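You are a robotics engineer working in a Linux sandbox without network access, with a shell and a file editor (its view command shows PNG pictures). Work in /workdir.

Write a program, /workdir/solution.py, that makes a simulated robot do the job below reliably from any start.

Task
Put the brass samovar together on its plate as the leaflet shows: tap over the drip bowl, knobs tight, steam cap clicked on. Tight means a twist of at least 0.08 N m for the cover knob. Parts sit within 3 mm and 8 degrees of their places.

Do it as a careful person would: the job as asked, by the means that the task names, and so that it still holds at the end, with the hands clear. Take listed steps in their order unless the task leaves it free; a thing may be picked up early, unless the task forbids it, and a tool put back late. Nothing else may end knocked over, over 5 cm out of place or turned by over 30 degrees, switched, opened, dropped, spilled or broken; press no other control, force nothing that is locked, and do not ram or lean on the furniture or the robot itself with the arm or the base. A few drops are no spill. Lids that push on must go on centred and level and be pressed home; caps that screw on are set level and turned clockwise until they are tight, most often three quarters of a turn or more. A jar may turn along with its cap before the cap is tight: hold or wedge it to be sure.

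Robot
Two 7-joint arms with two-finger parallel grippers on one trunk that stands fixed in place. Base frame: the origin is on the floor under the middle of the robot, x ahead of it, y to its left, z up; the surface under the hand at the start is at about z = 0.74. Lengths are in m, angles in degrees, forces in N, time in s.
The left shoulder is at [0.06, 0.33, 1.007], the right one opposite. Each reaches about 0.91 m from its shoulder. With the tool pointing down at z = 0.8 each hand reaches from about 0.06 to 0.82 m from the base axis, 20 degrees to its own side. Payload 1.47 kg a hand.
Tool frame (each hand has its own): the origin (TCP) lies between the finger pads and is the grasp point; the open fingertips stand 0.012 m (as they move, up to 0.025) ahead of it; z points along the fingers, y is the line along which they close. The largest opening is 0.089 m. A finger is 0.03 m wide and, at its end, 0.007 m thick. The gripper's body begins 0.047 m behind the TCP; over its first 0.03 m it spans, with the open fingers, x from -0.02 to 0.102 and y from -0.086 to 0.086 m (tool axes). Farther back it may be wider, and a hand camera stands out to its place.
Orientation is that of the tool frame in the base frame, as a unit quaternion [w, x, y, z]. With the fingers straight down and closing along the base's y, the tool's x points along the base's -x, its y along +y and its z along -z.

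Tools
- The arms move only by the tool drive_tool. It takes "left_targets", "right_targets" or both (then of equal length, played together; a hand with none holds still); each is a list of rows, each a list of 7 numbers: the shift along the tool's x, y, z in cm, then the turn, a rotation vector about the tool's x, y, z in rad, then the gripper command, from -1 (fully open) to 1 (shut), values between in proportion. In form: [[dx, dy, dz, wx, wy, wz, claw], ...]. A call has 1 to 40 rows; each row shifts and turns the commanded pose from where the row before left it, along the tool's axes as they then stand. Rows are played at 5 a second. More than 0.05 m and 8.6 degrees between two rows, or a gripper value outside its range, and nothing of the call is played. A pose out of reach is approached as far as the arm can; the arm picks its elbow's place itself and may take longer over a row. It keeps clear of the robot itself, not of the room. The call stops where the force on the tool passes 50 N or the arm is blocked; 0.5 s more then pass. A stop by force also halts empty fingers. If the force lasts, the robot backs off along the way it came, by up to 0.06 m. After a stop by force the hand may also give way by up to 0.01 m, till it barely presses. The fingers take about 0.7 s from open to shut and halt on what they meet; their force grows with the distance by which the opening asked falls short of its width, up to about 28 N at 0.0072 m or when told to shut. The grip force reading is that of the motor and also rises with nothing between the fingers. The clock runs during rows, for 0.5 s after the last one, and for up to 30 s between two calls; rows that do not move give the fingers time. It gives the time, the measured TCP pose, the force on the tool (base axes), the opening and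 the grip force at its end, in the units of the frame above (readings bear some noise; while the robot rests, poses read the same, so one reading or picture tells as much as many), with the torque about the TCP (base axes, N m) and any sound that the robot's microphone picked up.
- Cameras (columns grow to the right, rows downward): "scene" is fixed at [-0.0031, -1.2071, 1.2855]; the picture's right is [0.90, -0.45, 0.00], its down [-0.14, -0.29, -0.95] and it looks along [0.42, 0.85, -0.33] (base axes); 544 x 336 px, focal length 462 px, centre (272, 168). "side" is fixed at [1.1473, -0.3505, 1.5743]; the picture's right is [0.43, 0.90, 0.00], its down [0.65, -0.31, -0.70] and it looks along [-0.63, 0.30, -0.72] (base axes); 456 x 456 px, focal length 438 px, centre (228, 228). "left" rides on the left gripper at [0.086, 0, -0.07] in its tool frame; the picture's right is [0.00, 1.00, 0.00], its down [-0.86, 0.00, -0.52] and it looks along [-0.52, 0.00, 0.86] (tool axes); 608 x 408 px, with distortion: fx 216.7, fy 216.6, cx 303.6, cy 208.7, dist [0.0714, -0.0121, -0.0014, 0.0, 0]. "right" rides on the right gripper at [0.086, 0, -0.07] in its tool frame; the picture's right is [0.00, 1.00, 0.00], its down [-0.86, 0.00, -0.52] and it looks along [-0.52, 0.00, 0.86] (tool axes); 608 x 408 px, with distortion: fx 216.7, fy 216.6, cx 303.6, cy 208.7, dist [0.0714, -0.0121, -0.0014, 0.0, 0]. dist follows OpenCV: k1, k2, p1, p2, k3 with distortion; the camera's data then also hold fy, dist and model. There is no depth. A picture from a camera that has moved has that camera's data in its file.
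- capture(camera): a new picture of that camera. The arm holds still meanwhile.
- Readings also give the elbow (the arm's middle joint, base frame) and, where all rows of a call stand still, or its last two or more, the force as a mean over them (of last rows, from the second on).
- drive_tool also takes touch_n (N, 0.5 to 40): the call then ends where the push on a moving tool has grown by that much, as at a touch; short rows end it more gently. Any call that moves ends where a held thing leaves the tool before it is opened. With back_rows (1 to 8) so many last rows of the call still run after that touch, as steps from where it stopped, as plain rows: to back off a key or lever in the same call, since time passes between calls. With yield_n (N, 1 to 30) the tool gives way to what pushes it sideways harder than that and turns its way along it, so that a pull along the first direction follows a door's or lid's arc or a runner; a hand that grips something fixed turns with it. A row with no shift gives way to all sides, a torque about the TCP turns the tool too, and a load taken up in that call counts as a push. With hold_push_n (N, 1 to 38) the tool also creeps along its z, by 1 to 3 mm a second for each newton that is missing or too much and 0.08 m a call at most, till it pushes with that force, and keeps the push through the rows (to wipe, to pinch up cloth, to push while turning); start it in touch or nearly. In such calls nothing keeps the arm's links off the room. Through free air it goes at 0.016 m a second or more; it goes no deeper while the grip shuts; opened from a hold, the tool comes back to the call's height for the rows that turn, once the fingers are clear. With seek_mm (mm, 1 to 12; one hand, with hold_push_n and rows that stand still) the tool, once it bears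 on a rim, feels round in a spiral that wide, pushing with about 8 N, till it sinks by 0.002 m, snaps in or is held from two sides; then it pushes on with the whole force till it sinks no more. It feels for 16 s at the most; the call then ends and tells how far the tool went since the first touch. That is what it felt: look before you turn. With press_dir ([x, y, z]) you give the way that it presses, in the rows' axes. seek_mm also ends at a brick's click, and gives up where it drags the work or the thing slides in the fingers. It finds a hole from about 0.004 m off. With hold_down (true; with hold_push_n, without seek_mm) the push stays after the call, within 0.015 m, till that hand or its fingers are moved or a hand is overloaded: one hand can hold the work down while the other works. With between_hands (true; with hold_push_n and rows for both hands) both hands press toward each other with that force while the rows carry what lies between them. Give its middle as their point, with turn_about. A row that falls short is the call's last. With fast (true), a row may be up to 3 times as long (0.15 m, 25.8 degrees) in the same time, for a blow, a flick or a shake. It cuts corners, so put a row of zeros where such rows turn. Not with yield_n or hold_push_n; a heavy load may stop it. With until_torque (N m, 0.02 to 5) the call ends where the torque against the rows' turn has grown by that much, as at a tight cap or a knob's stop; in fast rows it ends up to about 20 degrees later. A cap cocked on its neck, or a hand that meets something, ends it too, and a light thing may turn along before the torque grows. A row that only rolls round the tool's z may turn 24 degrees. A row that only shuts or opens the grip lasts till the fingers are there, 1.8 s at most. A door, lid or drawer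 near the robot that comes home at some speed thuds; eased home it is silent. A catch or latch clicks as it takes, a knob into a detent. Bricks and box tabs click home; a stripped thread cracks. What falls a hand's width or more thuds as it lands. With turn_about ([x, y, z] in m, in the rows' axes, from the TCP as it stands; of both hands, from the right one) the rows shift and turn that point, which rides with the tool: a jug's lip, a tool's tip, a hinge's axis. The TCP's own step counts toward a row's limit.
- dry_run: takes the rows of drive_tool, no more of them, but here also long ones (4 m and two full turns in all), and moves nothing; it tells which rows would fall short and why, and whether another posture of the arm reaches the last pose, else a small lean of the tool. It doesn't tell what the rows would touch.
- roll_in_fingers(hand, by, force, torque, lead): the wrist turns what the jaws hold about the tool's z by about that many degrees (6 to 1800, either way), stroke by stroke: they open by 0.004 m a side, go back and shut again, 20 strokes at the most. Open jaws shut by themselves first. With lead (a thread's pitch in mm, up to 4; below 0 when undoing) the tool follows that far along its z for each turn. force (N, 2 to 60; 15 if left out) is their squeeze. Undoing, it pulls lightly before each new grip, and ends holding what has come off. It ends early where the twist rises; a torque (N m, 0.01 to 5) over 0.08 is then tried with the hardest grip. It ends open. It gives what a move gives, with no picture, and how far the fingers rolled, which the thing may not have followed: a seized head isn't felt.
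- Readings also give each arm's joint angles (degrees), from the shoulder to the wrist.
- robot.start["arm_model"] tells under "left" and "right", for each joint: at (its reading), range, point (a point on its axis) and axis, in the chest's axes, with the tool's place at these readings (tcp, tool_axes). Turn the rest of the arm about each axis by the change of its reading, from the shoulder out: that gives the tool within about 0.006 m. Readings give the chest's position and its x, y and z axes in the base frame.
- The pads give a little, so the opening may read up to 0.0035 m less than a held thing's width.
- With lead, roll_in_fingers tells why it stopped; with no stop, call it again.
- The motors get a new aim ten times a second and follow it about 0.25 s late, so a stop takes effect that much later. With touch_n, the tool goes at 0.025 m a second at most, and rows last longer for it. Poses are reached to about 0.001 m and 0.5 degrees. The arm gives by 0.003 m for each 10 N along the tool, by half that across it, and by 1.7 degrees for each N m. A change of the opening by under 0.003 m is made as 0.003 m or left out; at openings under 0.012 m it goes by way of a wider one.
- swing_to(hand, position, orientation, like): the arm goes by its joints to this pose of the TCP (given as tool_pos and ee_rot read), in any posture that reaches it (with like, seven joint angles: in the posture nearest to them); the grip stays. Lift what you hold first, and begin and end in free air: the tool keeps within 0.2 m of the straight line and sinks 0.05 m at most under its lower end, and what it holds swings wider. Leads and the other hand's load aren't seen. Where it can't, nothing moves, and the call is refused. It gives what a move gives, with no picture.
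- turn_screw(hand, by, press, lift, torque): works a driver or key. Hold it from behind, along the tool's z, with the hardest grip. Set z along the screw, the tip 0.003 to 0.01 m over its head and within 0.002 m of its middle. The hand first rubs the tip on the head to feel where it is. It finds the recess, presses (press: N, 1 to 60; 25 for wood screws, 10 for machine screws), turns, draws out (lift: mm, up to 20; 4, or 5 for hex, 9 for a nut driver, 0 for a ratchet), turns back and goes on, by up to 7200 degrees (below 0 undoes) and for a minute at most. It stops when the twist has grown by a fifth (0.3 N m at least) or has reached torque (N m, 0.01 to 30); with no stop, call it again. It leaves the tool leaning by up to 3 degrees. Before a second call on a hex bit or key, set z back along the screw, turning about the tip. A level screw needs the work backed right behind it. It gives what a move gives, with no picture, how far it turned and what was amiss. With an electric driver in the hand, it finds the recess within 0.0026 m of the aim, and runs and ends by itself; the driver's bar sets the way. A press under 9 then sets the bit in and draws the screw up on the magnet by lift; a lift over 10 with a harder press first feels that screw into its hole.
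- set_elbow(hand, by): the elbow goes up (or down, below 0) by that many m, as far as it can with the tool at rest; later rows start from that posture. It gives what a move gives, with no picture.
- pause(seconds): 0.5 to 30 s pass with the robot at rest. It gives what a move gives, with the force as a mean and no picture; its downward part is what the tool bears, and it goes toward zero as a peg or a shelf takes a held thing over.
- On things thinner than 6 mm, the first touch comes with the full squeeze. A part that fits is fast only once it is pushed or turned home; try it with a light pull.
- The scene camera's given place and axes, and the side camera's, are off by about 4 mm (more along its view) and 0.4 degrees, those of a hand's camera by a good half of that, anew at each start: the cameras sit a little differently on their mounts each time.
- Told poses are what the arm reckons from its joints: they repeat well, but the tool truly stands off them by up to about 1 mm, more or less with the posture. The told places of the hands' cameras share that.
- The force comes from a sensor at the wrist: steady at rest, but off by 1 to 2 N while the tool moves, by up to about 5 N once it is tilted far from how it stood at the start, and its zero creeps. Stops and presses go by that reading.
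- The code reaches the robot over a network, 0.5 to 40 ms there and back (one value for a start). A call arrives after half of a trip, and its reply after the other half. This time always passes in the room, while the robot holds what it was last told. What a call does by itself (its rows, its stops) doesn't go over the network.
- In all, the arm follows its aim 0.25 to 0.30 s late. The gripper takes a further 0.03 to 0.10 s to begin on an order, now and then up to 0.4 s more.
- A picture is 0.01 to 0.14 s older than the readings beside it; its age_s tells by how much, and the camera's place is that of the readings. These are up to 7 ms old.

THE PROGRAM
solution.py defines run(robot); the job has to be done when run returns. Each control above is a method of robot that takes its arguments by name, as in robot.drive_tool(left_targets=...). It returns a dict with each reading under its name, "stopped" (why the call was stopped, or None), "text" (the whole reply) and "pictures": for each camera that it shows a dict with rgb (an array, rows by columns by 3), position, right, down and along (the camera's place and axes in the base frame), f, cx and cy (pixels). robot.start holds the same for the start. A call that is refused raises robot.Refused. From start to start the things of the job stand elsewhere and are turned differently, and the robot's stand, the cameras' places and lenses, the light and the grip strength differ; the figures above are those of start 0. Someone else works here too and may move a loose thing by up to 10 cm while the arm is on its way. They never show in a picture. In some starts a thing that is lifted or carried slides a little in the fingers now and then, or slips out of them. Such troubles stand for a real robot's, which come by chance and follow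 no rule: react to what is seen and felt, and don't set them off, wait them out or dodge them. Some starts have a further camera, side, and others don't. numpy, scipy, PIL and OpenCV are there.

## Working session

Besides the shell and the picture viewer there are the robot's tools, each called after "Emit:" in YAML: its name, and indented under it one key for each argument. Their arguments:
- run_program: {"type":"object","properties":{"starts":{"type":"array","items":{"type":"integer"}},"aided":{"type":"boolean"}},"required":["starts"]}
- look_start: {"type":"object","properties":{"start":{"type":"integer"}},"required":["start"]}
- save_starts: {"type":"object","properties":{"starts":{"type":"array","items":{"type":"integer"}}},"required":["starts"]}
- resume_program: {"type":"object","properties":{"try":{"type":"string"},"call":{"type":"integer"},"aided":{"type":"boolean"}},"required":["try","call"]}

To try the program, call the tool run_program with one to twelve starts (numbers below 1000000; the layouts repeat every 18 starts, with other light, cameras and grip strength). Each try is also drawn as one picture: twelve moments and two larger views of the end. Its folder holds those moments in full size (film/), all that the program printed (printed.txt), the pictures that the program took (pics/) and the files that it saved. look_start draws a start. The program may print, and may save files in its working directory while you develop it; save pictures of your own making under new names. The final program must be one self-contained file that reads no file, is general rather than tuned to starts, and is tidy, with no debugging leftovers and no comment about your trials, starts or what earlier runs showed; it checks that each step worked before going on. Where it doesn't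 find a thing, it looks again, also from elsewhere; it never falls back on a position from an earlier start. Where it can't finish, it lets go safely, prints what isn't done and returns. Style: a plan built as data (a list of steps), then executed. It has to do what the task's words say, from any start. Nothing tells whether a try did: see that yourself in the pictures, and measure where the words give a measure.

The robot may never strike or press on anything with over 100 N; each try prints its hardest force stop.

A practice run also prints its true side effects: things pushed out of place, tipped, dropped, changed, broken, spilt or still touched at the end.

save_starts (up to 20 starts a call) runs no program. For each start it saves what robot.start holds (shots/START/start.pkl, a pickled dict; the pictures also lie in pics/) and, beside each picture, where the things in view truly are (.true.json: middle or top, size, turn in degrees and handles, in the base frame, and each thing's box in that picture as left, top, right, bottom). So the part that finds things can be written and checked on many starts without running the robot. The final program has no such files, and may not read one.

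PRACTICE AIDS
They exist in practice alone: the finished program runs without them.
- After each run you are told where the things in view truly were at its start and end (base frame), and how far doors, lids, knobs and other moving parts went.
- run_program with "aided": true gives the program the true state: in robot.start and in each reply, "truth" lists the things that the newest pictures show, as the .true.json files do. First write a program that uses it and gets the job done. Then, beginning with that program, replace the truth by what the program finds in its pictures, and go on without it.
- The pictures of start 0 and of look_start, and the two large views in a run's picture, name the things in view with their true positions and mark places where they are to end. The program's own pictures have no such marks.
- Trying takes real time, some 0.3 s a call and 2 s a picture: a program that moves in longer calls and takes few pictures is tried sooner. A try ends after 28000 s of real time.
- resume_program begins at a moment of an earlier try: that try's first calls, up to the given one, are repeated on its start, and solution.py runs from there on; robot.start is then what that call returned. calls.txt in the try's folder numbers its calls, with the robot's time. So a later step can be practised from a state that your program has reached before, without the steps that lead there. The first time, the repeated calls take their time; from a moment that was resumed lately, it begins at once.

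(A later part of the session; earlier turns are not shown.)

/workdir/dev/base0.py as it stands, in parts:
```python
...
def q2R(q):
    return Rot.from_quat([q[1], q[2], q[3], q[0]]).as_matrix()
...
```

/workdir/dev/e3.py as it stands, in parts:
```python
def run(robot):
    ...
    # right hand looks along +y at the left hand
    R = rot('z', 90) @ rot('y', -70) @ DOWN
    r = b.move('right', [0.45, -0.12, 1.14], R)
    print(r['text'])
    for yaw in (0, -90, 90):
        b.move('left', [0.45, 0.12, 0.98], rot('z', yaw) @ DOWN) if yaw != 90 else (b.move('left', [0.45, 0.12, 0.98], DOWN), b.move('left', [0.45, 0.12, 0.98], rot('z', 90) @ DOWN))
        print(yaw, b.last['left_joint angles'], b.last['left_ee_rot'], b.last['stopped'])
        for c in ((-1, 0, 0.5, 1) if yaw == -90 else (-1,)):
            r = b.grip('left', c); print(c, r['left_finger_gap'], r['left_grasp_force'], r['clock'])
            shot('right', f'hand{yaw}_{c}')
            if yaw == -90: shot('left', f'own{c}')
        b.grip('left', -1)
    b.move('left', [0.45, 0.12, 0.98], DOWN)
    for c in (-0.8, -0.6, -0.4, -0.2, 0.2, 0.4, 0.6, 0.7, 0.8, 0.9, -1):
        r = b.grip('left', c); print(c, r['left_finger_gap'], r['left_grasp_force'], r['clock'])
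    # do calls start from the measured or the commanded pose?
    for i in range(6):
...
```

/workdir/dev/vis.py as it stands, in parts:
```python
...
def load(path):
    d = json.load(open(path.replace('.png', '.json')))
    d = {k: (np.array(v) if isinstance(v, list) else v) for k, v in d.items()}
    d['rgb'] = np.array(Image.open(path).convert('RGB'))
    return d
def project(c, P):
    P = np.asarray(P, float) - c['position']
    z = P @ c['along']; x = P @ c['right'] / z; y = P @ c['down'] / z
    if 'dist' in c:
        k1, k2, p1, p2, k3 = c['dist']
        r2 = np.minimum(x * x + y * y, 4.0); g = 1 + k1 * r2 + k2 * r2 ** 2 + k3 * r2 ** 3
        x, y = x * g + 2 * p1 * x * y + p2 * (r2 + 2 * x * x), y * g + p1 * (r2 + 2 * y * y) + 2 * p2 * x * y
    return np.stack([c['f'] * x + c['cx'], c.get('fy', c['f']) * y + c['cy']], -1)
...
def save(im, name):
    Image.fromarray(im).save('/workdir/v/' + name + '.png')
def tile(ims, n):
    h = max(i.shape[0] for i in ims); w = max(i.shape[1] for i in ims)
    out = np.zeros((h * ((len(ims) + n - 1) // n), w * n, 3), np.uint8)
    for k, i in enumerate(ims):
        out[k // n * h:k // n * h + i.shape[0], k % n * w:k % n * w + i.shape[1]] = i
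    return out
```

View /workdir/v/h1.png

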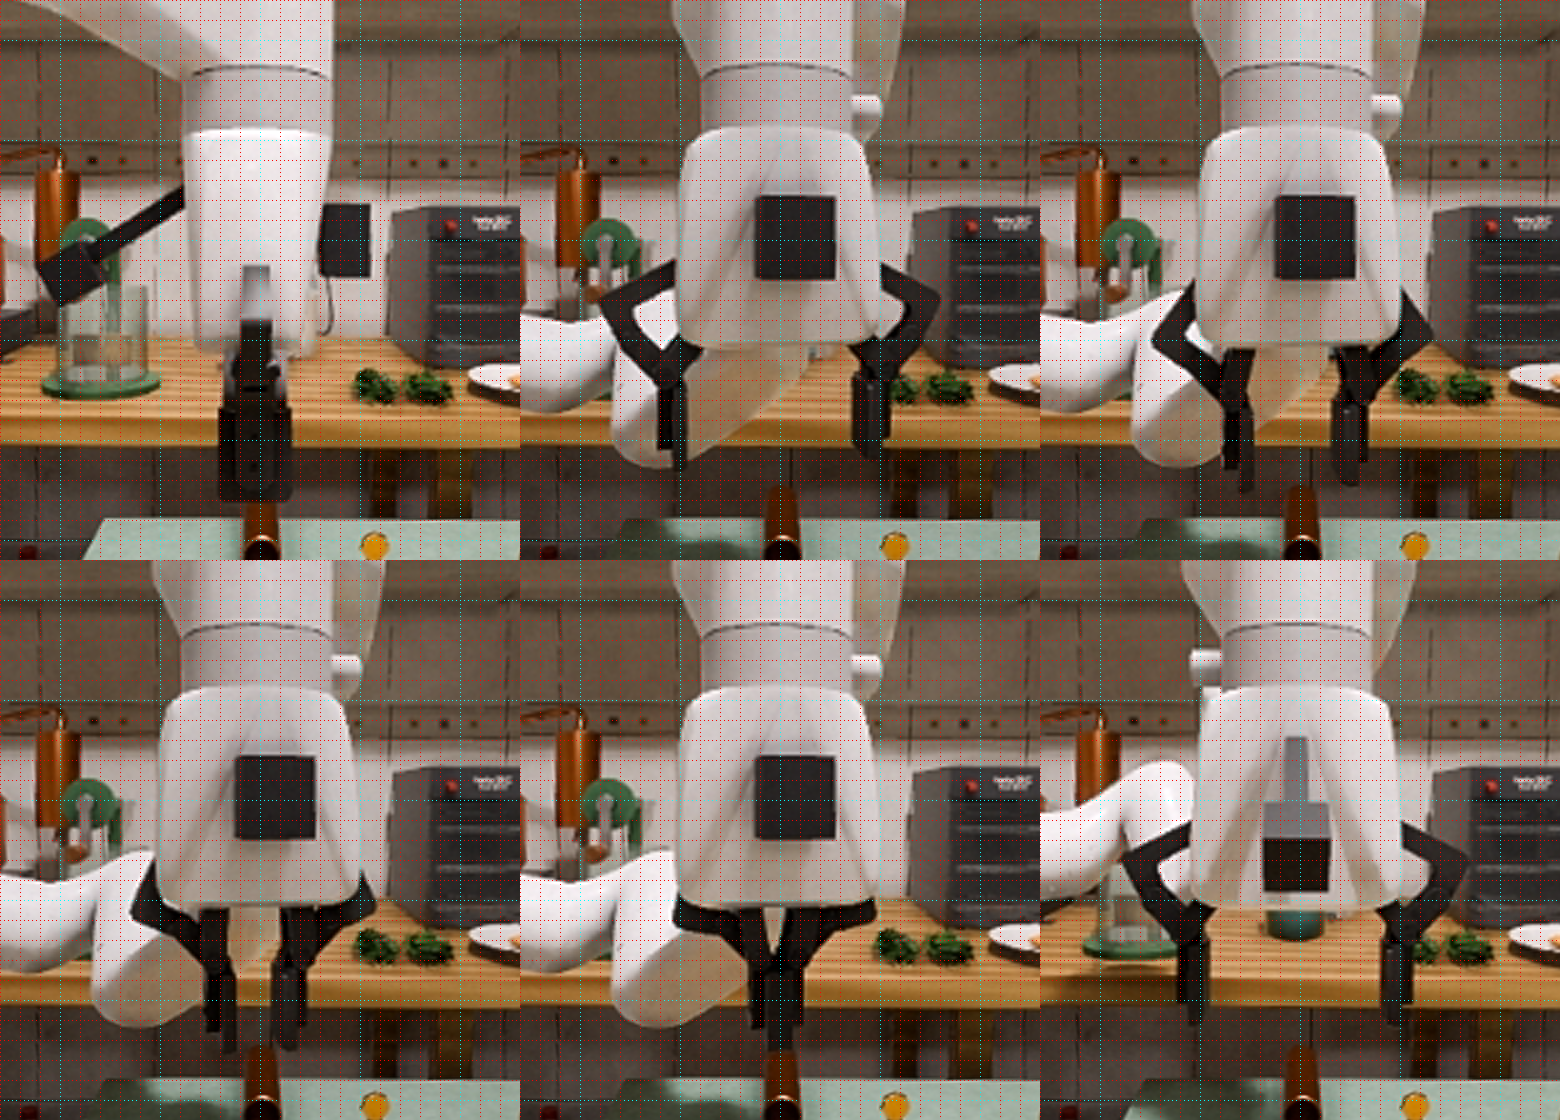

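View /workdir/v/h2.png

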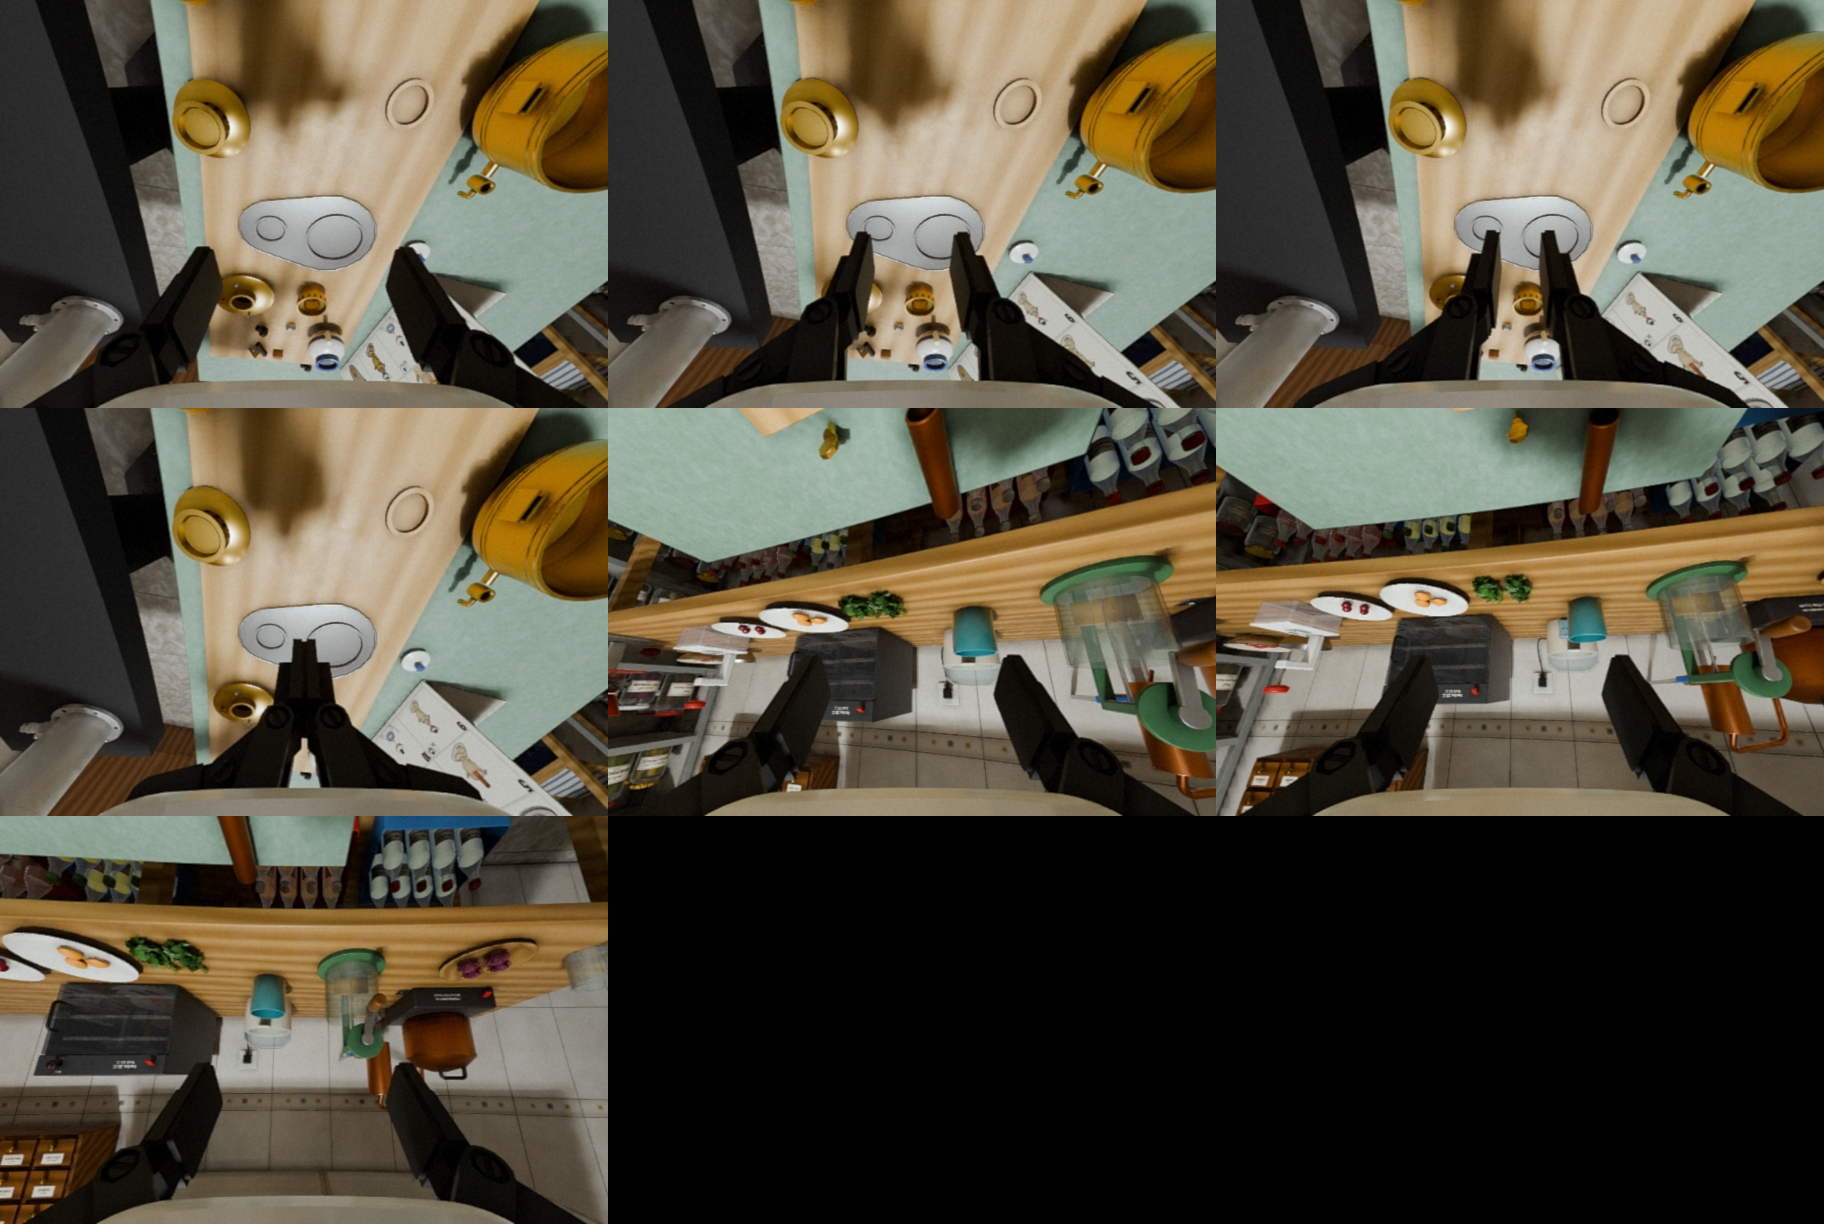

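```bash
cd /workdir/dev; cat > fing0.py <<'E'
from vis import *
import pickle
from base0 import q2R
P=[];D=[];A=[]
ims=[]
for s in range(18):
    st=pickle.load(open(f'../shots/{s}/start.pkl','rb'))
    for h in('left','right'):
        c=st['pictures'][h]; R=q2R(st[h+'_ee_rot']); p=np.array(st[h+'_tool_pos'])
        P.append(R.T@(c['position']-p)); A.append(R.T@c['along']);D.append(R.T@c['right'])
        ims.append(c['rgb'])
print(np.mean(P,0),np.std(P,0),np.mean(A,0),np.std(A,0),np.mean(D,0))
c=dict(c); c.update(position=np.array([.0856,0,-.07]),right=np.array([0,1.,0]),along=np.mean(A,0)); c['down']=np.cross(c['along'],c['right'])
out=[]
for im in (np.mean(ims,0),ims[1],ims[4],ims[9]):
    im=(255*(im/255.)**.5).astype(np.uint8)
    z=cv2.resize(im[230:400,90:520],None,fx=4,fy=4,interpolation=cv2.INTER_CUBIC)
    for sg in(-1,1):
        for x in(-.015,.015):
            for y in(.04445,.05145):
                for zz in(.012,.002,-.025):
                    u=(project(c,[x,sg*y,zz])-[90,230])*4
                    cv2.circle(z,tuple(int(v) for v in u),2,(255,0,0),-1)
    out.append(z[:500,150:1570])
save(tile(out[:3],1),'f1')
E
python3 fing0.py
```

```text
[ 8.54529430e-02  8.27685445e-05 -7.00031798e-02] [0.0006938  0.0006717  0.00065296] [-5.17052722e-01 -3.13596867e-04  8.55946342e-01] [0.00073924 0.00076676 0.00044826] [-7.47534679e-05  1.00000111e+00  3.22877701e-04]
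```

View /workdir/v/f1.png

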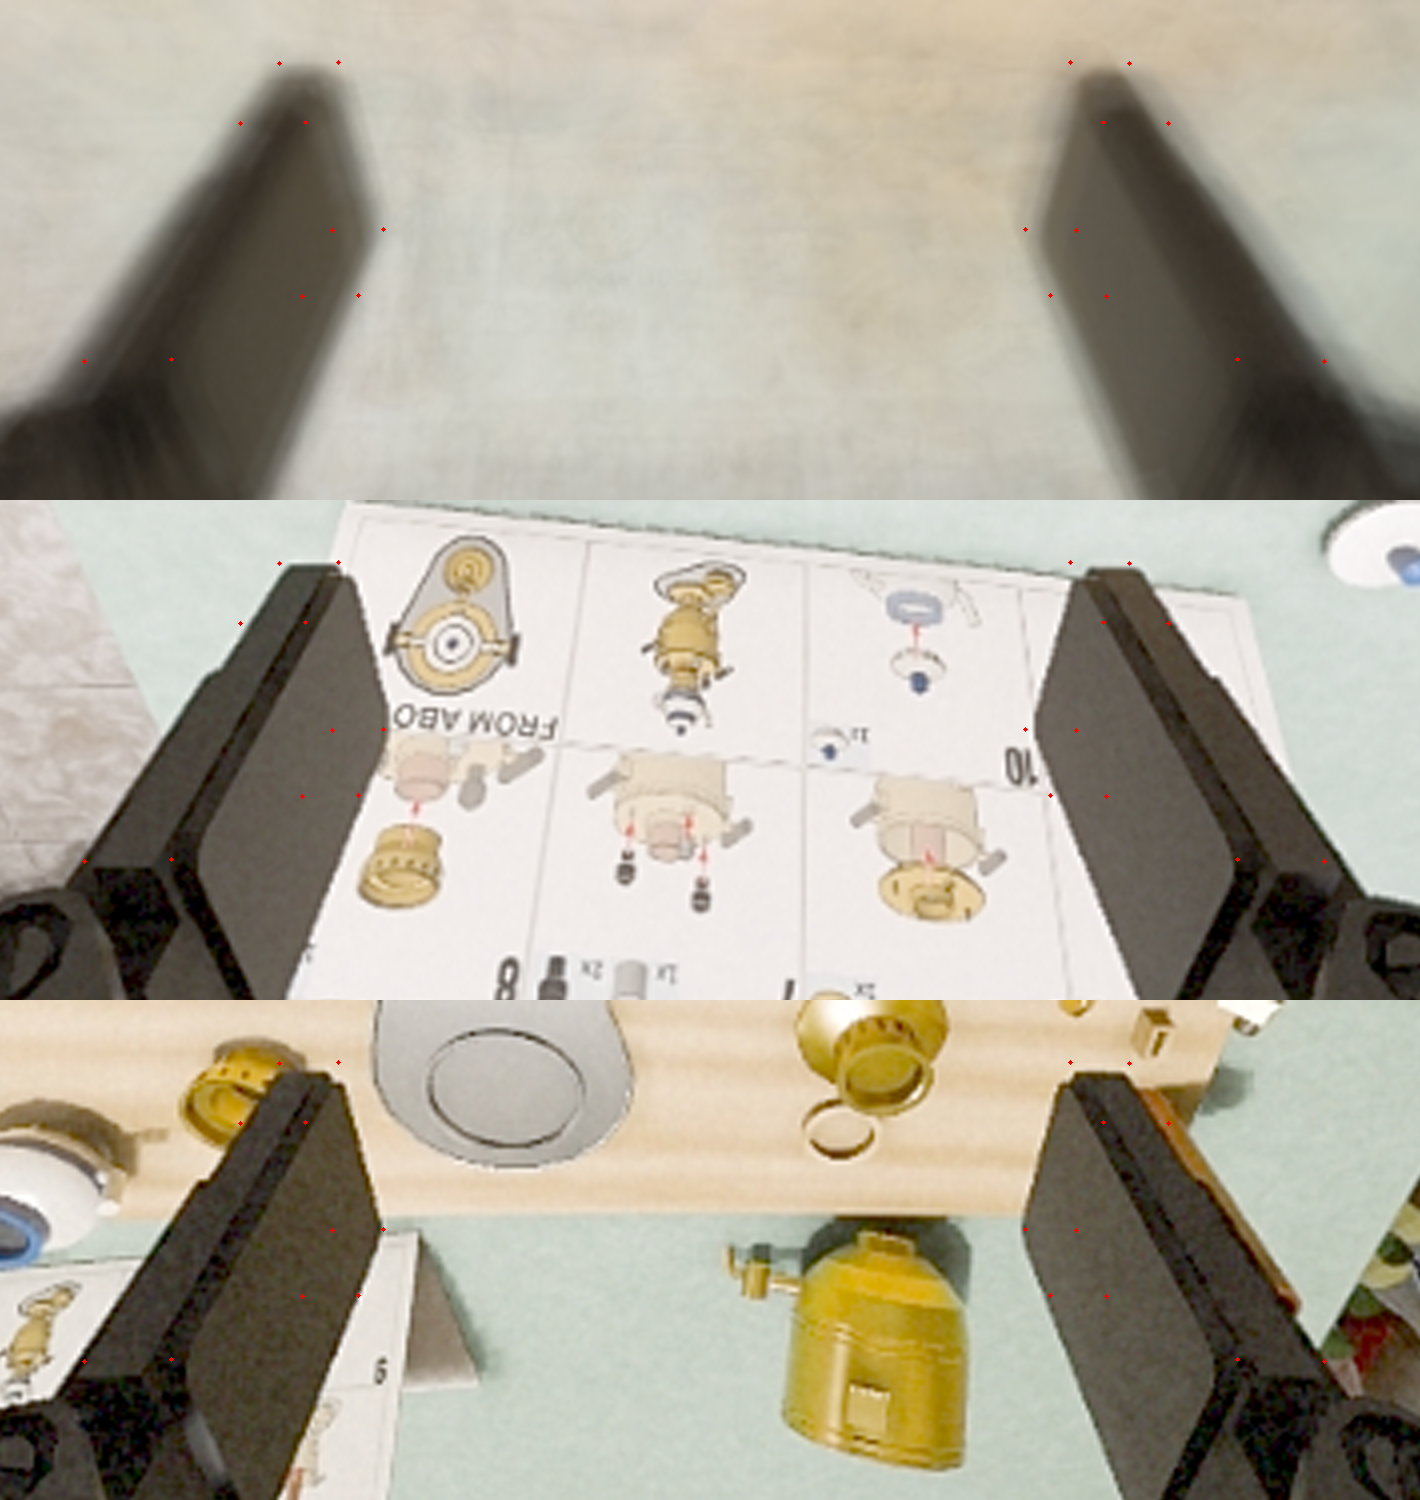

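```bash
mkdir -p /workdir/src && cd /workdir/src && cat > a_geometry.py <<'E'
from dataclasses import dataclass, field
from functools import cached_property

import cv2
import numpy as np
from scipy import ndimage
from scipy.spatial.transform import Rotation

# ---------------------------------------------------------------- poses (4 x 4, metres)

MM = 0.001
X, Y, Z = np.eye(3)


def unit(v):
    v = np.asarray(v, float)
    return v / np.maximum(np.linalg.norm(v, axis=-1, keepdims=True), 1e-12)


def pose(rotation=None, place=(0, 0, 0)):
    T = np.eye(4)
    if rotation is not None:
        T[:3, :3] = rotation
    T[:3, 3] = place
    return T


def shift(*v):
    return pose(None, v if len(v) == 3 else v[0])


def spin(vector, about=(0, 0, 0)):
    R = cv2.Rodrigues(np.asarray(vector, float))[0]
    return pose(R, np.asarray(about) - R @ about)


def turn(axis, degrees, about=(0, 0, 0)):
    return spin(unit(axis) * np.radians(degrees), about)


def inverse(T):
    return np.linalg.inv(T)


def apply(T, points):
    return np.asarray(points) @ T[:3, :3].T + T[:3, 3]


def rotation_vector(T):
    return Rotation.from_matrix(T[..., :3, :3]).as_rotvec()


def angle_between(A, B):
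    cosine = (np.sum(A[..., :3, :3] * B[..., :3, :3], axis=(-1, -2)) - 1) / 2
    return np.degrees(np.arccos(np.clip(cosine, -1, 1)))


def distance(A, B):
    return np.linalg.norm(A[..., :3, 3] - B[..., :3, 3], axis=-1)


def tilt_of(T):
    return np.degrees(np.arccos(np.clip(T[2, 2], -1, 1)))


def heading(v):
    return np.degrees(np.arctan2(v[1], v[0]))


def wrap(degrees, period=360):
    return (degrees + period / 2) % period - period / 2


def align(a, b, about=(0, 0, 0)):
    """The shortest turn that takes direction a to direction b."""
    a, b = unit(a), unit(b)
    axis = np.cross(a, b)
    if np.linalg.norm(axis) < 1e-9:
        axis = np.cross(a, X if abs(a[0]) < 0.9 else Y)
    return spin(unit(axis) * np.arccos(np.clip(a @ b, -1, 1)), about)


def between(A, B, count):
    """count poses on the straight way from A to B, B included."""
    part = np.arange(1, count + 1)[:, None] / count
    out = np.tile(np.eye(4), (count, 1, 1))
    out[:, :3, :3] = A[:3, :3] @ Rotation.from_rotvec(part * rotation_vector(inverse(A) @ B)).as_matrix()
    out[:, :3, 3] = A[:3, 3] + part * (B[:3, 3] - A[:3, 3])
    return out


# ---------------------------------------------------------------- solids (given in millimetres)

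class Solid:
    """An outline that is turned about z (no span) or drawn out along z (span), placed in a part."""

    def __init__(self, colour, outline, span=None, frame=None):
        self.colour = colour
        self.outline = np.array(outline, float) * MM
        self.span = None if span is None else np.array(span, float) * MM
        self.frame = np.eye(4) if frame is None else frame
        self.sides = np.roll(self.outline, -1, 0) - self.outline
        self.lengths = np.linalg.norm(self.sides, axis=1)
        area = np.sum(self.outline[:, 0] * self.sides[:, 1] - self.outline[:, 1] * self.sides[:, 0])
        self.normals = np.sign(area) * unit(self.sides[:, ::-1] * [1, -1])
        self.sharp = np.sum(self.normals * np.roll(self.normals, 1, 0), 1) < np.cos(np.radians(33))

    def points(self, side, along, third):
        """Points at a share along a side; third is the angle round z or the share of the span."""
        a, b = (self.outline[side] + self.sides[side] * along[:, None]).T
        if self.span is None:
            return apply(self.frame, np.stack([a * np.cos(third), a * np.sin(third), b], 1))
        return apply(self.frame, np.stack([a, b, self.span[0] + third * np.diff(self.span)], 1))

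    @staticmethod
    def divide(lengths, spacing):
        """For stretches of these lengths: which stretch each sample lies on, and where on it."""
        counts = np.floor(lengths / spacing + 0.6).astype(int)
        which = np.repeat(np.arange(len(counts)), counts)
        return which, (np.arange(len(which)) - (np.cumsum(counts) - counts)[which] + 0.5) / counts[which]

    def edge_samples(self, eye, spacing):
        """Creases and outlines as seen from eye: rows of side, along, third and the way they run."""
        eye = apply(inverse(self.frame), eye)
        a, b = self.outline.T
        found = []
        if self.span is None:
            side, share = self.divide(2 * np.pi * a * self.sharp, spacing)
            found.append((side, 0 * share, share * 2 * np.pi, 1))
            radial, axial = self.normals.T
            with np.errstate(all='ignore'):
                cosine = (radial * a + axial * (b - eye[2])) / (radial * np.hypot(eye[0], eye[1]))
            side, share = self.divide(self.lengths * (abs(cosine) < 1) * (a + np.roll(a, -1) > 0), spacing)
            for sign in (-1, 1):
                found.append((side, share, np.arctan2(eye[1], eye[0]) + sign * np.arccos(cosine[side]), 0))
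        else:
            side, share = self.divide(self.lengths, spacing)
            found += [(side, share, 0 * share + end, 0) for end in (0, 1)]
            side, share = self.divide(abs(np.diff(self.span)) * self.sharp, spacing)
            found.append((side, 0 * share, share, 1))
        return [np.concatenate([np.broadcast_to(f[k], f[0].shape) for f in found]) for k in range(4)]

    def edges(self, eye, spacing):
        side, along, third, way = self.edge_samples(eye, spacing)
        points = self.points(side, along, third)
        return points, unit(self.points(side, along + 1e-3 * (1 - way), third + 1e-3 * way) - points)

    def surface(self, spacing):
        side, along = self.divide(np.maximum(self.lengths, spacing), spacing)
        side, along = np.r_[side, np.arange(len(self.sides))], np.r_[along, 0 * self.lengths]
        if self.span is None:
            radius = self.outline[side, 0] + self.sides[side, 0] * along
            which, share = self.divide(np.maximum(2 * np.pi * radius, spacing * (radius > 0)), spacing)
            return self.points(side[which], along[which], share * 2 * np.pi)
        shares = np.linspace(0, 1, int(abs(np.diff(self.span)[0]) / spacing) + 2)
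        return np.concatenate([self.points(side, along, 0 * along + share) for share in shares])

    def outline_distance(self, a, b):
        nearest, inside = np.full(a.shape, np.inf), np.zeros(a.shape, bool)
        for (a0, b0), (da, db) in zip(self.outline, self.sides):
            if db:
                inside ^= ((b0 > b) != (b0 + db > b)) & (a < a0 + (b - b0) * da / db)
            if self.span is not None or a0 or da:
                t = np.clip(((a - a0) * da + (b - b0) * db) / (da * da + db * db + 1e-18), 0, 1)
                nearest = np.minimum(nearest, np.hypot(a - a0 - t * da, b - b0 - t * db))
        return np.where(inside, -nearest, nearest)

    def distance(self, points):
        p = apply(inverse(self.frame), points)
        if self.span is None:
            return self.outline_distance(np.hypot(p[..., 0], p[..., 1]), p[..., 2])
        flat = self.outline_distance(p[..., 0], p[..., 1])
        ends = abs(p[..., 2] - self.span.mean()) - abs(np.diff(self.span)[0]) / 2
        return np.minimum(np.maximum(flat, ends), 0) + np.hypot(np.maximum(flat, 0), np.maximum(ends, 0))


def placed(x=0, y=0, z=0, axis=Z):
    return shift(x * MM, y * MM, z * MM) @ align(Z, axis)


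def box(colour, xs, ys, zs, frame=None):
    return Solid(colour, [(xs[0], ys[0]), (xs[1], ys[0]), (xs[1], ys[1]), (xs[0], ys[1])], zs, frame)


def rod(colour, radius, start, end, bore=0):
    way = np.subtract(end, start)
    length = np.linalg.norm(way)
    return Solid(colour, [(bore, 0), (radius, 0), (radius, length), (bore, length)], None, placed(*start, way))


class Shape:
    """A union of solids with a tabulated signed distance."""

    MARGIN = 0.008

    def __init__(self, *solids):
        self.solids = solids
        corners = np.concatenate([s.surface(0.004) for s in solids])
        self.low, self.high = corners.min(0), corners.max(0)
        self.middle = (self.low + self.high) / 2
        self.radius = np.linalg.norm(corners - self.middle, axis=1).max()
        self.cell = max(0.0005, np.prod(self.high - self.low + 2 * self.MARGIN) ** (1 / 3) / 115)
        self.origin = self.low - self.MARGIN

    @cached_property
    def table(self):
        axes = [np.arange(a, b + self.MARGIN + self.cell, self.cell) for a, b in zip(self.origin, self.high)]
        table = np.full([len(a) for a in axes], np.inf, np.float32)
        for solid in self.solids:
            corners = solid.surface(0.004)
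            reach = 3 * self.MARGIN
            first = np.maximum((corners.min(0) - reach - self.origin) // self.cell, 0).astype(int)
            last = ((corners.max(0) + reach - self.origin) // self.cell + 2).astype(int)
            for i in range(first[0], min(last[0], len(table)), 16):
                cut = (slice(i, min(i + 16, last[0])), slice(first[1], last[1]), slice(first[2], last[2]))
                grid = np.stack(np.meshgrid(*[a[c] for a, c in zip(axes, cut)], indexing='ij'), -1)
                table[cut] = np.minimum(table[cut], solid.distance(grid))
        far = (ndimage.distance_transform_edt(table > self.cell) * self.cell).astype(np.float32)
        return np.where(table < 3 * self.MARGIN, table, far)

    def distance(self, points, smooth=True):
        """Signed distance of points (part frame) from the surface."""
        index = (np.asarray(points) - self.origin) / self.cell
        inside = np.clip(index, 0, np.array(self.table.shape) - 1)
        outside = np.sqrt(np.sum((index - inside) ** 2, -1)) * self.cell
        if smooth:
            value = ndimage.map_coordinates(self.table, np.moveaxis(inside, -1, 0), order=1)
        else:
            value = self.table[tuple(np.moveaxis((inside + 0.5).astype(int), -1, 0))]
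        return np.where(outside > 0, np.hypot(value, outside), value)

    def skin(self, spacing):
        """Points spread over the surface, and the solid that each belongs to."""
        sets = [s.surface(spacing) for s in self.solids]
        points = np.concatenate(sets)
        owner = np.repeat(np.arange(len(sets)), [len(s) for s in sets])
        keep = self.distance(points) > -0.0006
        return points[keep], owner[keep]

    def hides(self, points, eye):
        """Which of the points (part frame) the shape hides from eye."""
        rays = unit(eye - points)
        offset = points - self.middle
        along = -np.sum(offset * rays, 1)
        half = np.sqrt(np.maximum(along ** 2 - np.sum(offset ** 2, 1) + self.radius ** 2, 0))
        run = np.maximum(along - half, 1.5 * self.cell)
        end = np.minimum(along + half, np.linalg.norm(eye - points, axis=1))
        hidden = np.zeros(len(points), bool)
        live = np.flatnonzero(run < end)
        stride = np.arange(6) * 1.5 * self.cell
        while len(live):
            ahead = self.distance(points[live, None] + rays[live, None] * (run[live, None] + stride)[..., None])
            hidden[live] = ahead.min(1) < -0.25 * self.cell
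            run[live] += stride[-1] + np.maximum(ahead[:, -1], stride[1])
            live = live[~hidden[live] & (run[live] < end[live])]
        return hidden

    def edges(self, eye, spacing):
        """The visible edges from eye (part frame): points and directions."""
        found = [s.edges(eye, spacing) for s in self.solids]
        points, ways = (np.concatenate([f[k] for f in found]) for k in (0, 1))
        keep = ~self.hides(points, eye)
        return points[keep], ways[keep]
E
cat > c_views.py <<'E'
# ---------------------------------------------------------------- pictures

def sample(image, pixels):
    """Bilinear values of an image at pixel positions (..., 2)."""
    flat = (pixels.reshape(-1, 2) - 0.5).astype(np.float32)
    flat = np.concatenate([flat, np.zeros((1024 - len(flat) % 1024, 2), np.float32)]).reshape(-1, 1024, 2)
    values = cv2.remap(image, flat, None, cv2.INTER_LINEAR, borderMode=cv2.BORDER_REPLICATE)
    return values.reshape(-1, *image.shape[2:])[:pixels.size // 2].reshape(*pixels.shape[:-1], *image.shape[2:])


def camera_pose(picture):
    axes = np.array([picture['right'], picture['down'], picture['along']]).T
    return pose(Rotation.from_matrix(axes).as_matrix(), picture['position'])


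class View:
    """A picture with its camera's pose and lens, and a mask of what the hand leaves free."""

    def __init__(self, picture, eye):
        self.rgb = np.ascontiguousarray(picture['rgb'][..., :3])
        self.focal = np.array([picture['f'], picture.get('fy', picture['f'])])
        self.centre = np.array([picture['cx'], picture['cy']])
        self.lens = picture.get('dist', np.zeros(5))
        self.eye = eye
        self.free = np.zeros(self.rgb.shape[:2], np.uint8)
        self.free[3:-3, 3:-3] = 1

    def project(self, points):
        p = (points - self.eye[:3, 3]) @ self.eye[:3, :3]
        depth = np.maximum(p[..., 2], 1e-4)
        x, y = p[..., 0] / depth, p[..., 1] / depth
        k1, k2, p1, p2, k3 = self.lens
        r2 = np.minimum(x * x + y * y, 3.5)
        gain = 1 + r2 * (k1 + r2 * (k2 + r2 * k3))
        u = x * gain + 2 * p1 * x * y + p2 * (r2 + 2 * x * x)
        v = y * gain + 2 * p2 * x * y + p1 * (r2 + 2 * y * y)
        return np.clip(np.stack([u, v], -1) * self.focal + self.centre, -3000, 3000)

    def shows(self, pixels):
        rows, columns = self.free.shape
        return self.free[np.clip(pixels[..., 1], 0, rows - 1).astype(int),
                         np.clip(pixels[..., 0], 0, columns - 1).astype(int)] > 0

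    def cover(self, corners, margin=3):
        """Mask out the convex hull of these points."""
        hull = cv2.convexHull(self.project(corners).astype(np.int32))
        cv2.fillConvexPoly(self.free, hull, 0)
        cv2.polylines(self.free, [hull], True, 0, 2 * margin)

    def pixel_size(self, point):
        return np.linalg.norm(point - self.eye[:3, 3]) / self.focal[0]

    def edge_frames(self, points, ways):
        """Pixels, normals in the picture, and how far each edge moves along its normal per metre."""
        pixels = self.project(points)
        slopes = (self.project(points[:, None] + np.eye(3) * 1e-4) - pixels[:, None]) / 1e-4
        normals = unit(np.einsum('nk,nkj->nj', ways, slopes))[:, ::-1] * [1, -1]
        return pixels, normals, np.einsum('nkj,nj->nk', slopes, normals)

    def edge_peaks(self, pixels, normals, reach):
        """Along each normal, the four strongest steps in colour: their offsets and strengths (0 to 1)."""
        offsets = np.arange(-reach - 1.5, reach + 1.6, 0.5)
        across = normals[:, ::-1] * [1, -1]
        grid = pixels[:, None] + normals[:, None] * offsets[:, None]
        profile = sum(sample(self.rgb, grid + across[:, None] * k).astype(np.float32) for k in (-1, 0, 1)) / 3
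        step = np.linalg.norm(profile[:, 3:] - profile[:, :-3], axis=2)
        level = (profile[:, 3:] + profile[:, :-3]).mean(2) / 2 + 40
        left, mid, right = step[:, :-2], step[:, 1:-1], step[:, 2:]
        contrast = np.where((mid > left) & (mid >= right), mid / level[:, 1:-1], 0)
        place = offsets[1:-4] + 0.75 + 0.25 * (left - right) / np.minimum(left - 2 * mid + right, -1e-3)
        best = np.argsort(-contrast, 1)[:, :4]
        contrast = np.take_along_axis(contrast, best, 1) ** 2
        return np.where(contrast > 0, np.take_along_axis(place, best, 1), 0), contrast / (contrast + 0.15 ** 2)


def solve_edges(slopes, offsets, strengths, prior, drift, blur):
    """Robust least squares: the change that moves model edges onto the steps found near them."""
    change = np.zeros(slopes.shape[1])
    for width in (blur, blur, blur * 0.7, blur * 0.5, blur * 0.5):
        miss = offsets - (slopes @ change)[:, None]
        weights = strengths * np.exp(-0.5 * (miss / width) ** 2)
        weights /= np.maximum(weights.sum(1, keepdims=True), 1)
        normal = (slopes.T * weights.sum(1)) @ slopes
        change += np.linalg.solve(normal + prior, slopes.T @ (weights * miss).sum(1) - prior @ (drift + change))
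    miss = offsets - (slopes @ change)[:, None]
    return change, (strengths * np.exp(-0.5 * (miss / 0.8) ** 2)).max(1), normal
E
cd ../dev; cat > lib.py <<'E'
import glob,os,sys,json,pickle,time
os.environ.setdefault('OPENBLAS_NUM_THREADS','1')
for _f in sorted(glob.glob('/workdir/src/*.py')):
    exec(compile(open(_f).read(),_f,'exec'))
from vis import load,save,tile
def quat_pose(p,q): return pose(Rotation.from_quat([q[1],q[2],q[3],q[0]]).as_matrix(),p)
E
cat > fing1.py <<'E'
from lib import *
NOM=pose(np.array([[0,-.85595,-.51706],[1,0,0],[0,-.51706,.85595]]),[.0855,0,-.07])
V=[];told=[]
for s in range(18):
    st=pickle.load(open(f'../shots/{s}/start.pkl','rb'))
    for h in('left','right'):
        V.append(View(st['pictures'][h],NOM.copy())); V[-1].gap=st[h+'_finger_gap']
        told.append(inverse(quat_pose(st[h+'_tool_pos'],st[h+'_ee_rot']))@camera_pose(st['pictures'][h]))
names='tip tipS xf xn yo1 yo2 xo2 yi zb xb'.split()
def lines(p,gap):
    d=dict(zip(names,p*MM)); P=[];W=[];K=[]
    for s in(-1,1):
        g=gap/2
        L=[((.012,g+d['yi'],d['tip']),(-.011,g+d['yi'],d['tip']),12),
           ((d['xf'],g+d['yi'],.007),(d['xf'],g+d['yi'],-.025),24),
           ((.015,g+.002,d['tipS']),(.015,g+.005,d['tipS']),6),
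           ((.015,g+d['yo1'],.009),(.015,g+d['yo1'],-.003),12),
           ((.015,g+d['yo2'],-.008),(.015,g+d['yo2'],-.024),16)]
        for k,(a,b,n) in enumerate(L):
            a=np.array(a)*[1,s,1];b=np.array(b)*[1,s,1]
            P.append(np.linspace(a,b,n));W.append(np.tile(unit(b-a),(n,1)));K+= [k]*n
    return np.concatenate(P),np.concatenate(W),np.array(K)
p=np.array([11.5,11,-15.5,15,6,7.5,15,0,0,0.]);free=[0,1,2,4,5]
D=np.zeros((36,6))
for it,(reach,blur) in enumerate([(6,4),(6,3),(4,2),(3,1.5),(3,1),(3,1),(3,1)]):
    S=[];O=[];G=[]
    for i,v in enumerate(V):
        P,W,K=lines(p,v.gap)
        px,n,g=v.edge_frames(P,W)
        o,st=v.edge_peaks(px,n,reach)
        J=np.zeros((len(P),36*6+len(free)))
        J[:,i*6:i*6+6]=-np.c_[g,np.cross(P-v.eye[:3,3],g)]
        for k,f in enumerate(free):
            q=p.copy();q[f]+=1;J[:,216+k]=np.sum((lines(q,v.gap)[0]-P)*g,1)
        S.append(J);O.append(o);G.append(st**3)
    prior=np.diag(np.r_[np.tile([1/.0013**2]*3+[1/np.radians(.15)**2]*3,36)*.3,[.01]*len(free)])
    ch,sup,N=solve_edges(np.concatenate(S),np.concatenate(O),np.concatenate(G),prior,np.r_[D.ravel(),np.zeros(len(free))],blur)
    p[free]+=ch[216:]; D+=ch[:216].reshape(36,6)
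    for i,v in enumerate(V): v.eye=shift(D[i,:3])@spin(D[i,3:],NOM[:3,3])@NOM
    print(dict(zip(names,p.round(2).tolist())),sup.mean(),[sup.reshape(36,-1)[:,K==k].mean().round(2) for k in range(5)])
print(D.mean(0)*1000,D.std(0)*1000)
tp=np.array([t[:3,3]-NOM[:3,3] for t in told])
print([np.corrcoef(tp[:,k],D[:,k])[0,1] for k in range(3)])
out=[]
for v in V[:12:4]:
    im=(255*(v.rgb/255.)**.5).astype(np.uint8)
    z=cv2.resize(im[230:400,90:520],None,fx=4,fy=4,interpolation=cv2.INTER_CUBIC)
    for u in (v.project(lines(p,v.gap)[0])-[90,230])*4: cv2.circle(z,tuple(int(a) for a in u),1,(255,0,0),-1)
    out.append(z[30:450,150:1570])
save(tile(out,1),'f1')
E
python3 fing1.py
```

```text
{'tip': 11.5, 'tipS': 10.7, 'xf': -14.97, 'xn': 15.0, 'yo1': 7.04, 'yo2': 8.01, 'xo2': 15.0, 'yi': 0.0, 'zb': 0.0, 'xb': 0.0} 0.7535849742745383 [np.float64(0.76), np.float64(0.74), np.float64(0.71), np.float64(0.75), np.float64(0.79)]
{'tip': 11.56, 'tipS': 11.19, 'xf': -14.66, 'xn': 15.0, 'yo1': 7.31, 'yo2': 8.25, 'xo2': 15.0, 'yi': 0.0, 'zb': 0.0, 'xb': 0.0} 0.8271636358463313 [np.float64(0.84), np.float64(0.77), np.float64(0.87), np.float64(0.86), np.float64(0.86)]
{'tip': 11.57, 'tipS': 11.28, 'xf': -14.54, 'xn': 15.0, 'yo1': 7.35, 'yo2': 8.32, 'xo2': 15.0, 'yi': 0.0, 'zb': 0.0, 'xb': 0.0} 0.8358212667834749 [np.float64(0.85), np.float64(0.77), np.float64(0.87), np.float64(0.87), np.float64(0.87)]
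{'tip': 11.57, 'tipS': 11.23, 'xf': -14.53, 'xn': 15.0, 'yo1': 7.33, 'yo2': 8.31, 'xo2': 15.0, 'yi': 0.0, 'zb': 0.0, 'xb': 0.0} 0.8360676110845976 [np.float64(0.85), np.float64(0.77), np.float64(0.87), np.float64(0.88), np.float64(0.88)]
{'tip': 11.56, 'tipS': 11.2, 'xf': -14.55, 'xn': 15.0, 'yo1': 7.31, 'yo2': 8.3, 'xo2': 15.0, 'yi': 0.0, 'zb': 0.0, 'xb': 0.0} 0.8363853466088037 [np.float64(0.85), np.float64(0.77), np.float64(0.87), np.float64(0.88), np.float64(0.88)]
{'tip': 11.56, 'tipS': 11.21, 'xf': -14.54, 'xn': 15.0, 'yo1': 7.31, 'yo2': 8.3, 'xo2': 15.0, 'yi': 0.0, 'zb': 0.0, 'xb': 0.0} 0.8363979741300871 [np.float64(0.85), np.float64(0.77), np.float64(0.87), np.float64(0.88), np.float64(0.88)]
{'tip': 11.56, 'tipS': 11.2, 'xf': -14.54, 'xn': 15.0, 'yo1': 7.31, 'yo2': 8.3, 'xo2': 15.0, 'yi': 0.0, 'zb': 0.0, 'xb': 0.0} 0.8362848064127334 [np.float64(0.85), np.float64(0.77), np.float64(0.87), np.float64(0.88), np.float64(0.88)]
[ 2.91105364e-01  1.00669014e-01  9.67046531e-06  1.19926897e-01
  3.41856178e-01 -8.86654968e-02] [1.39990716 0.91458398 2.83567024 3.18196914 1.48008757 2.00574795]
[np.float64(-0.13580601552057758), np.float64(0.019659454642906794), np.float64(-0.2464984004814033)]
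```

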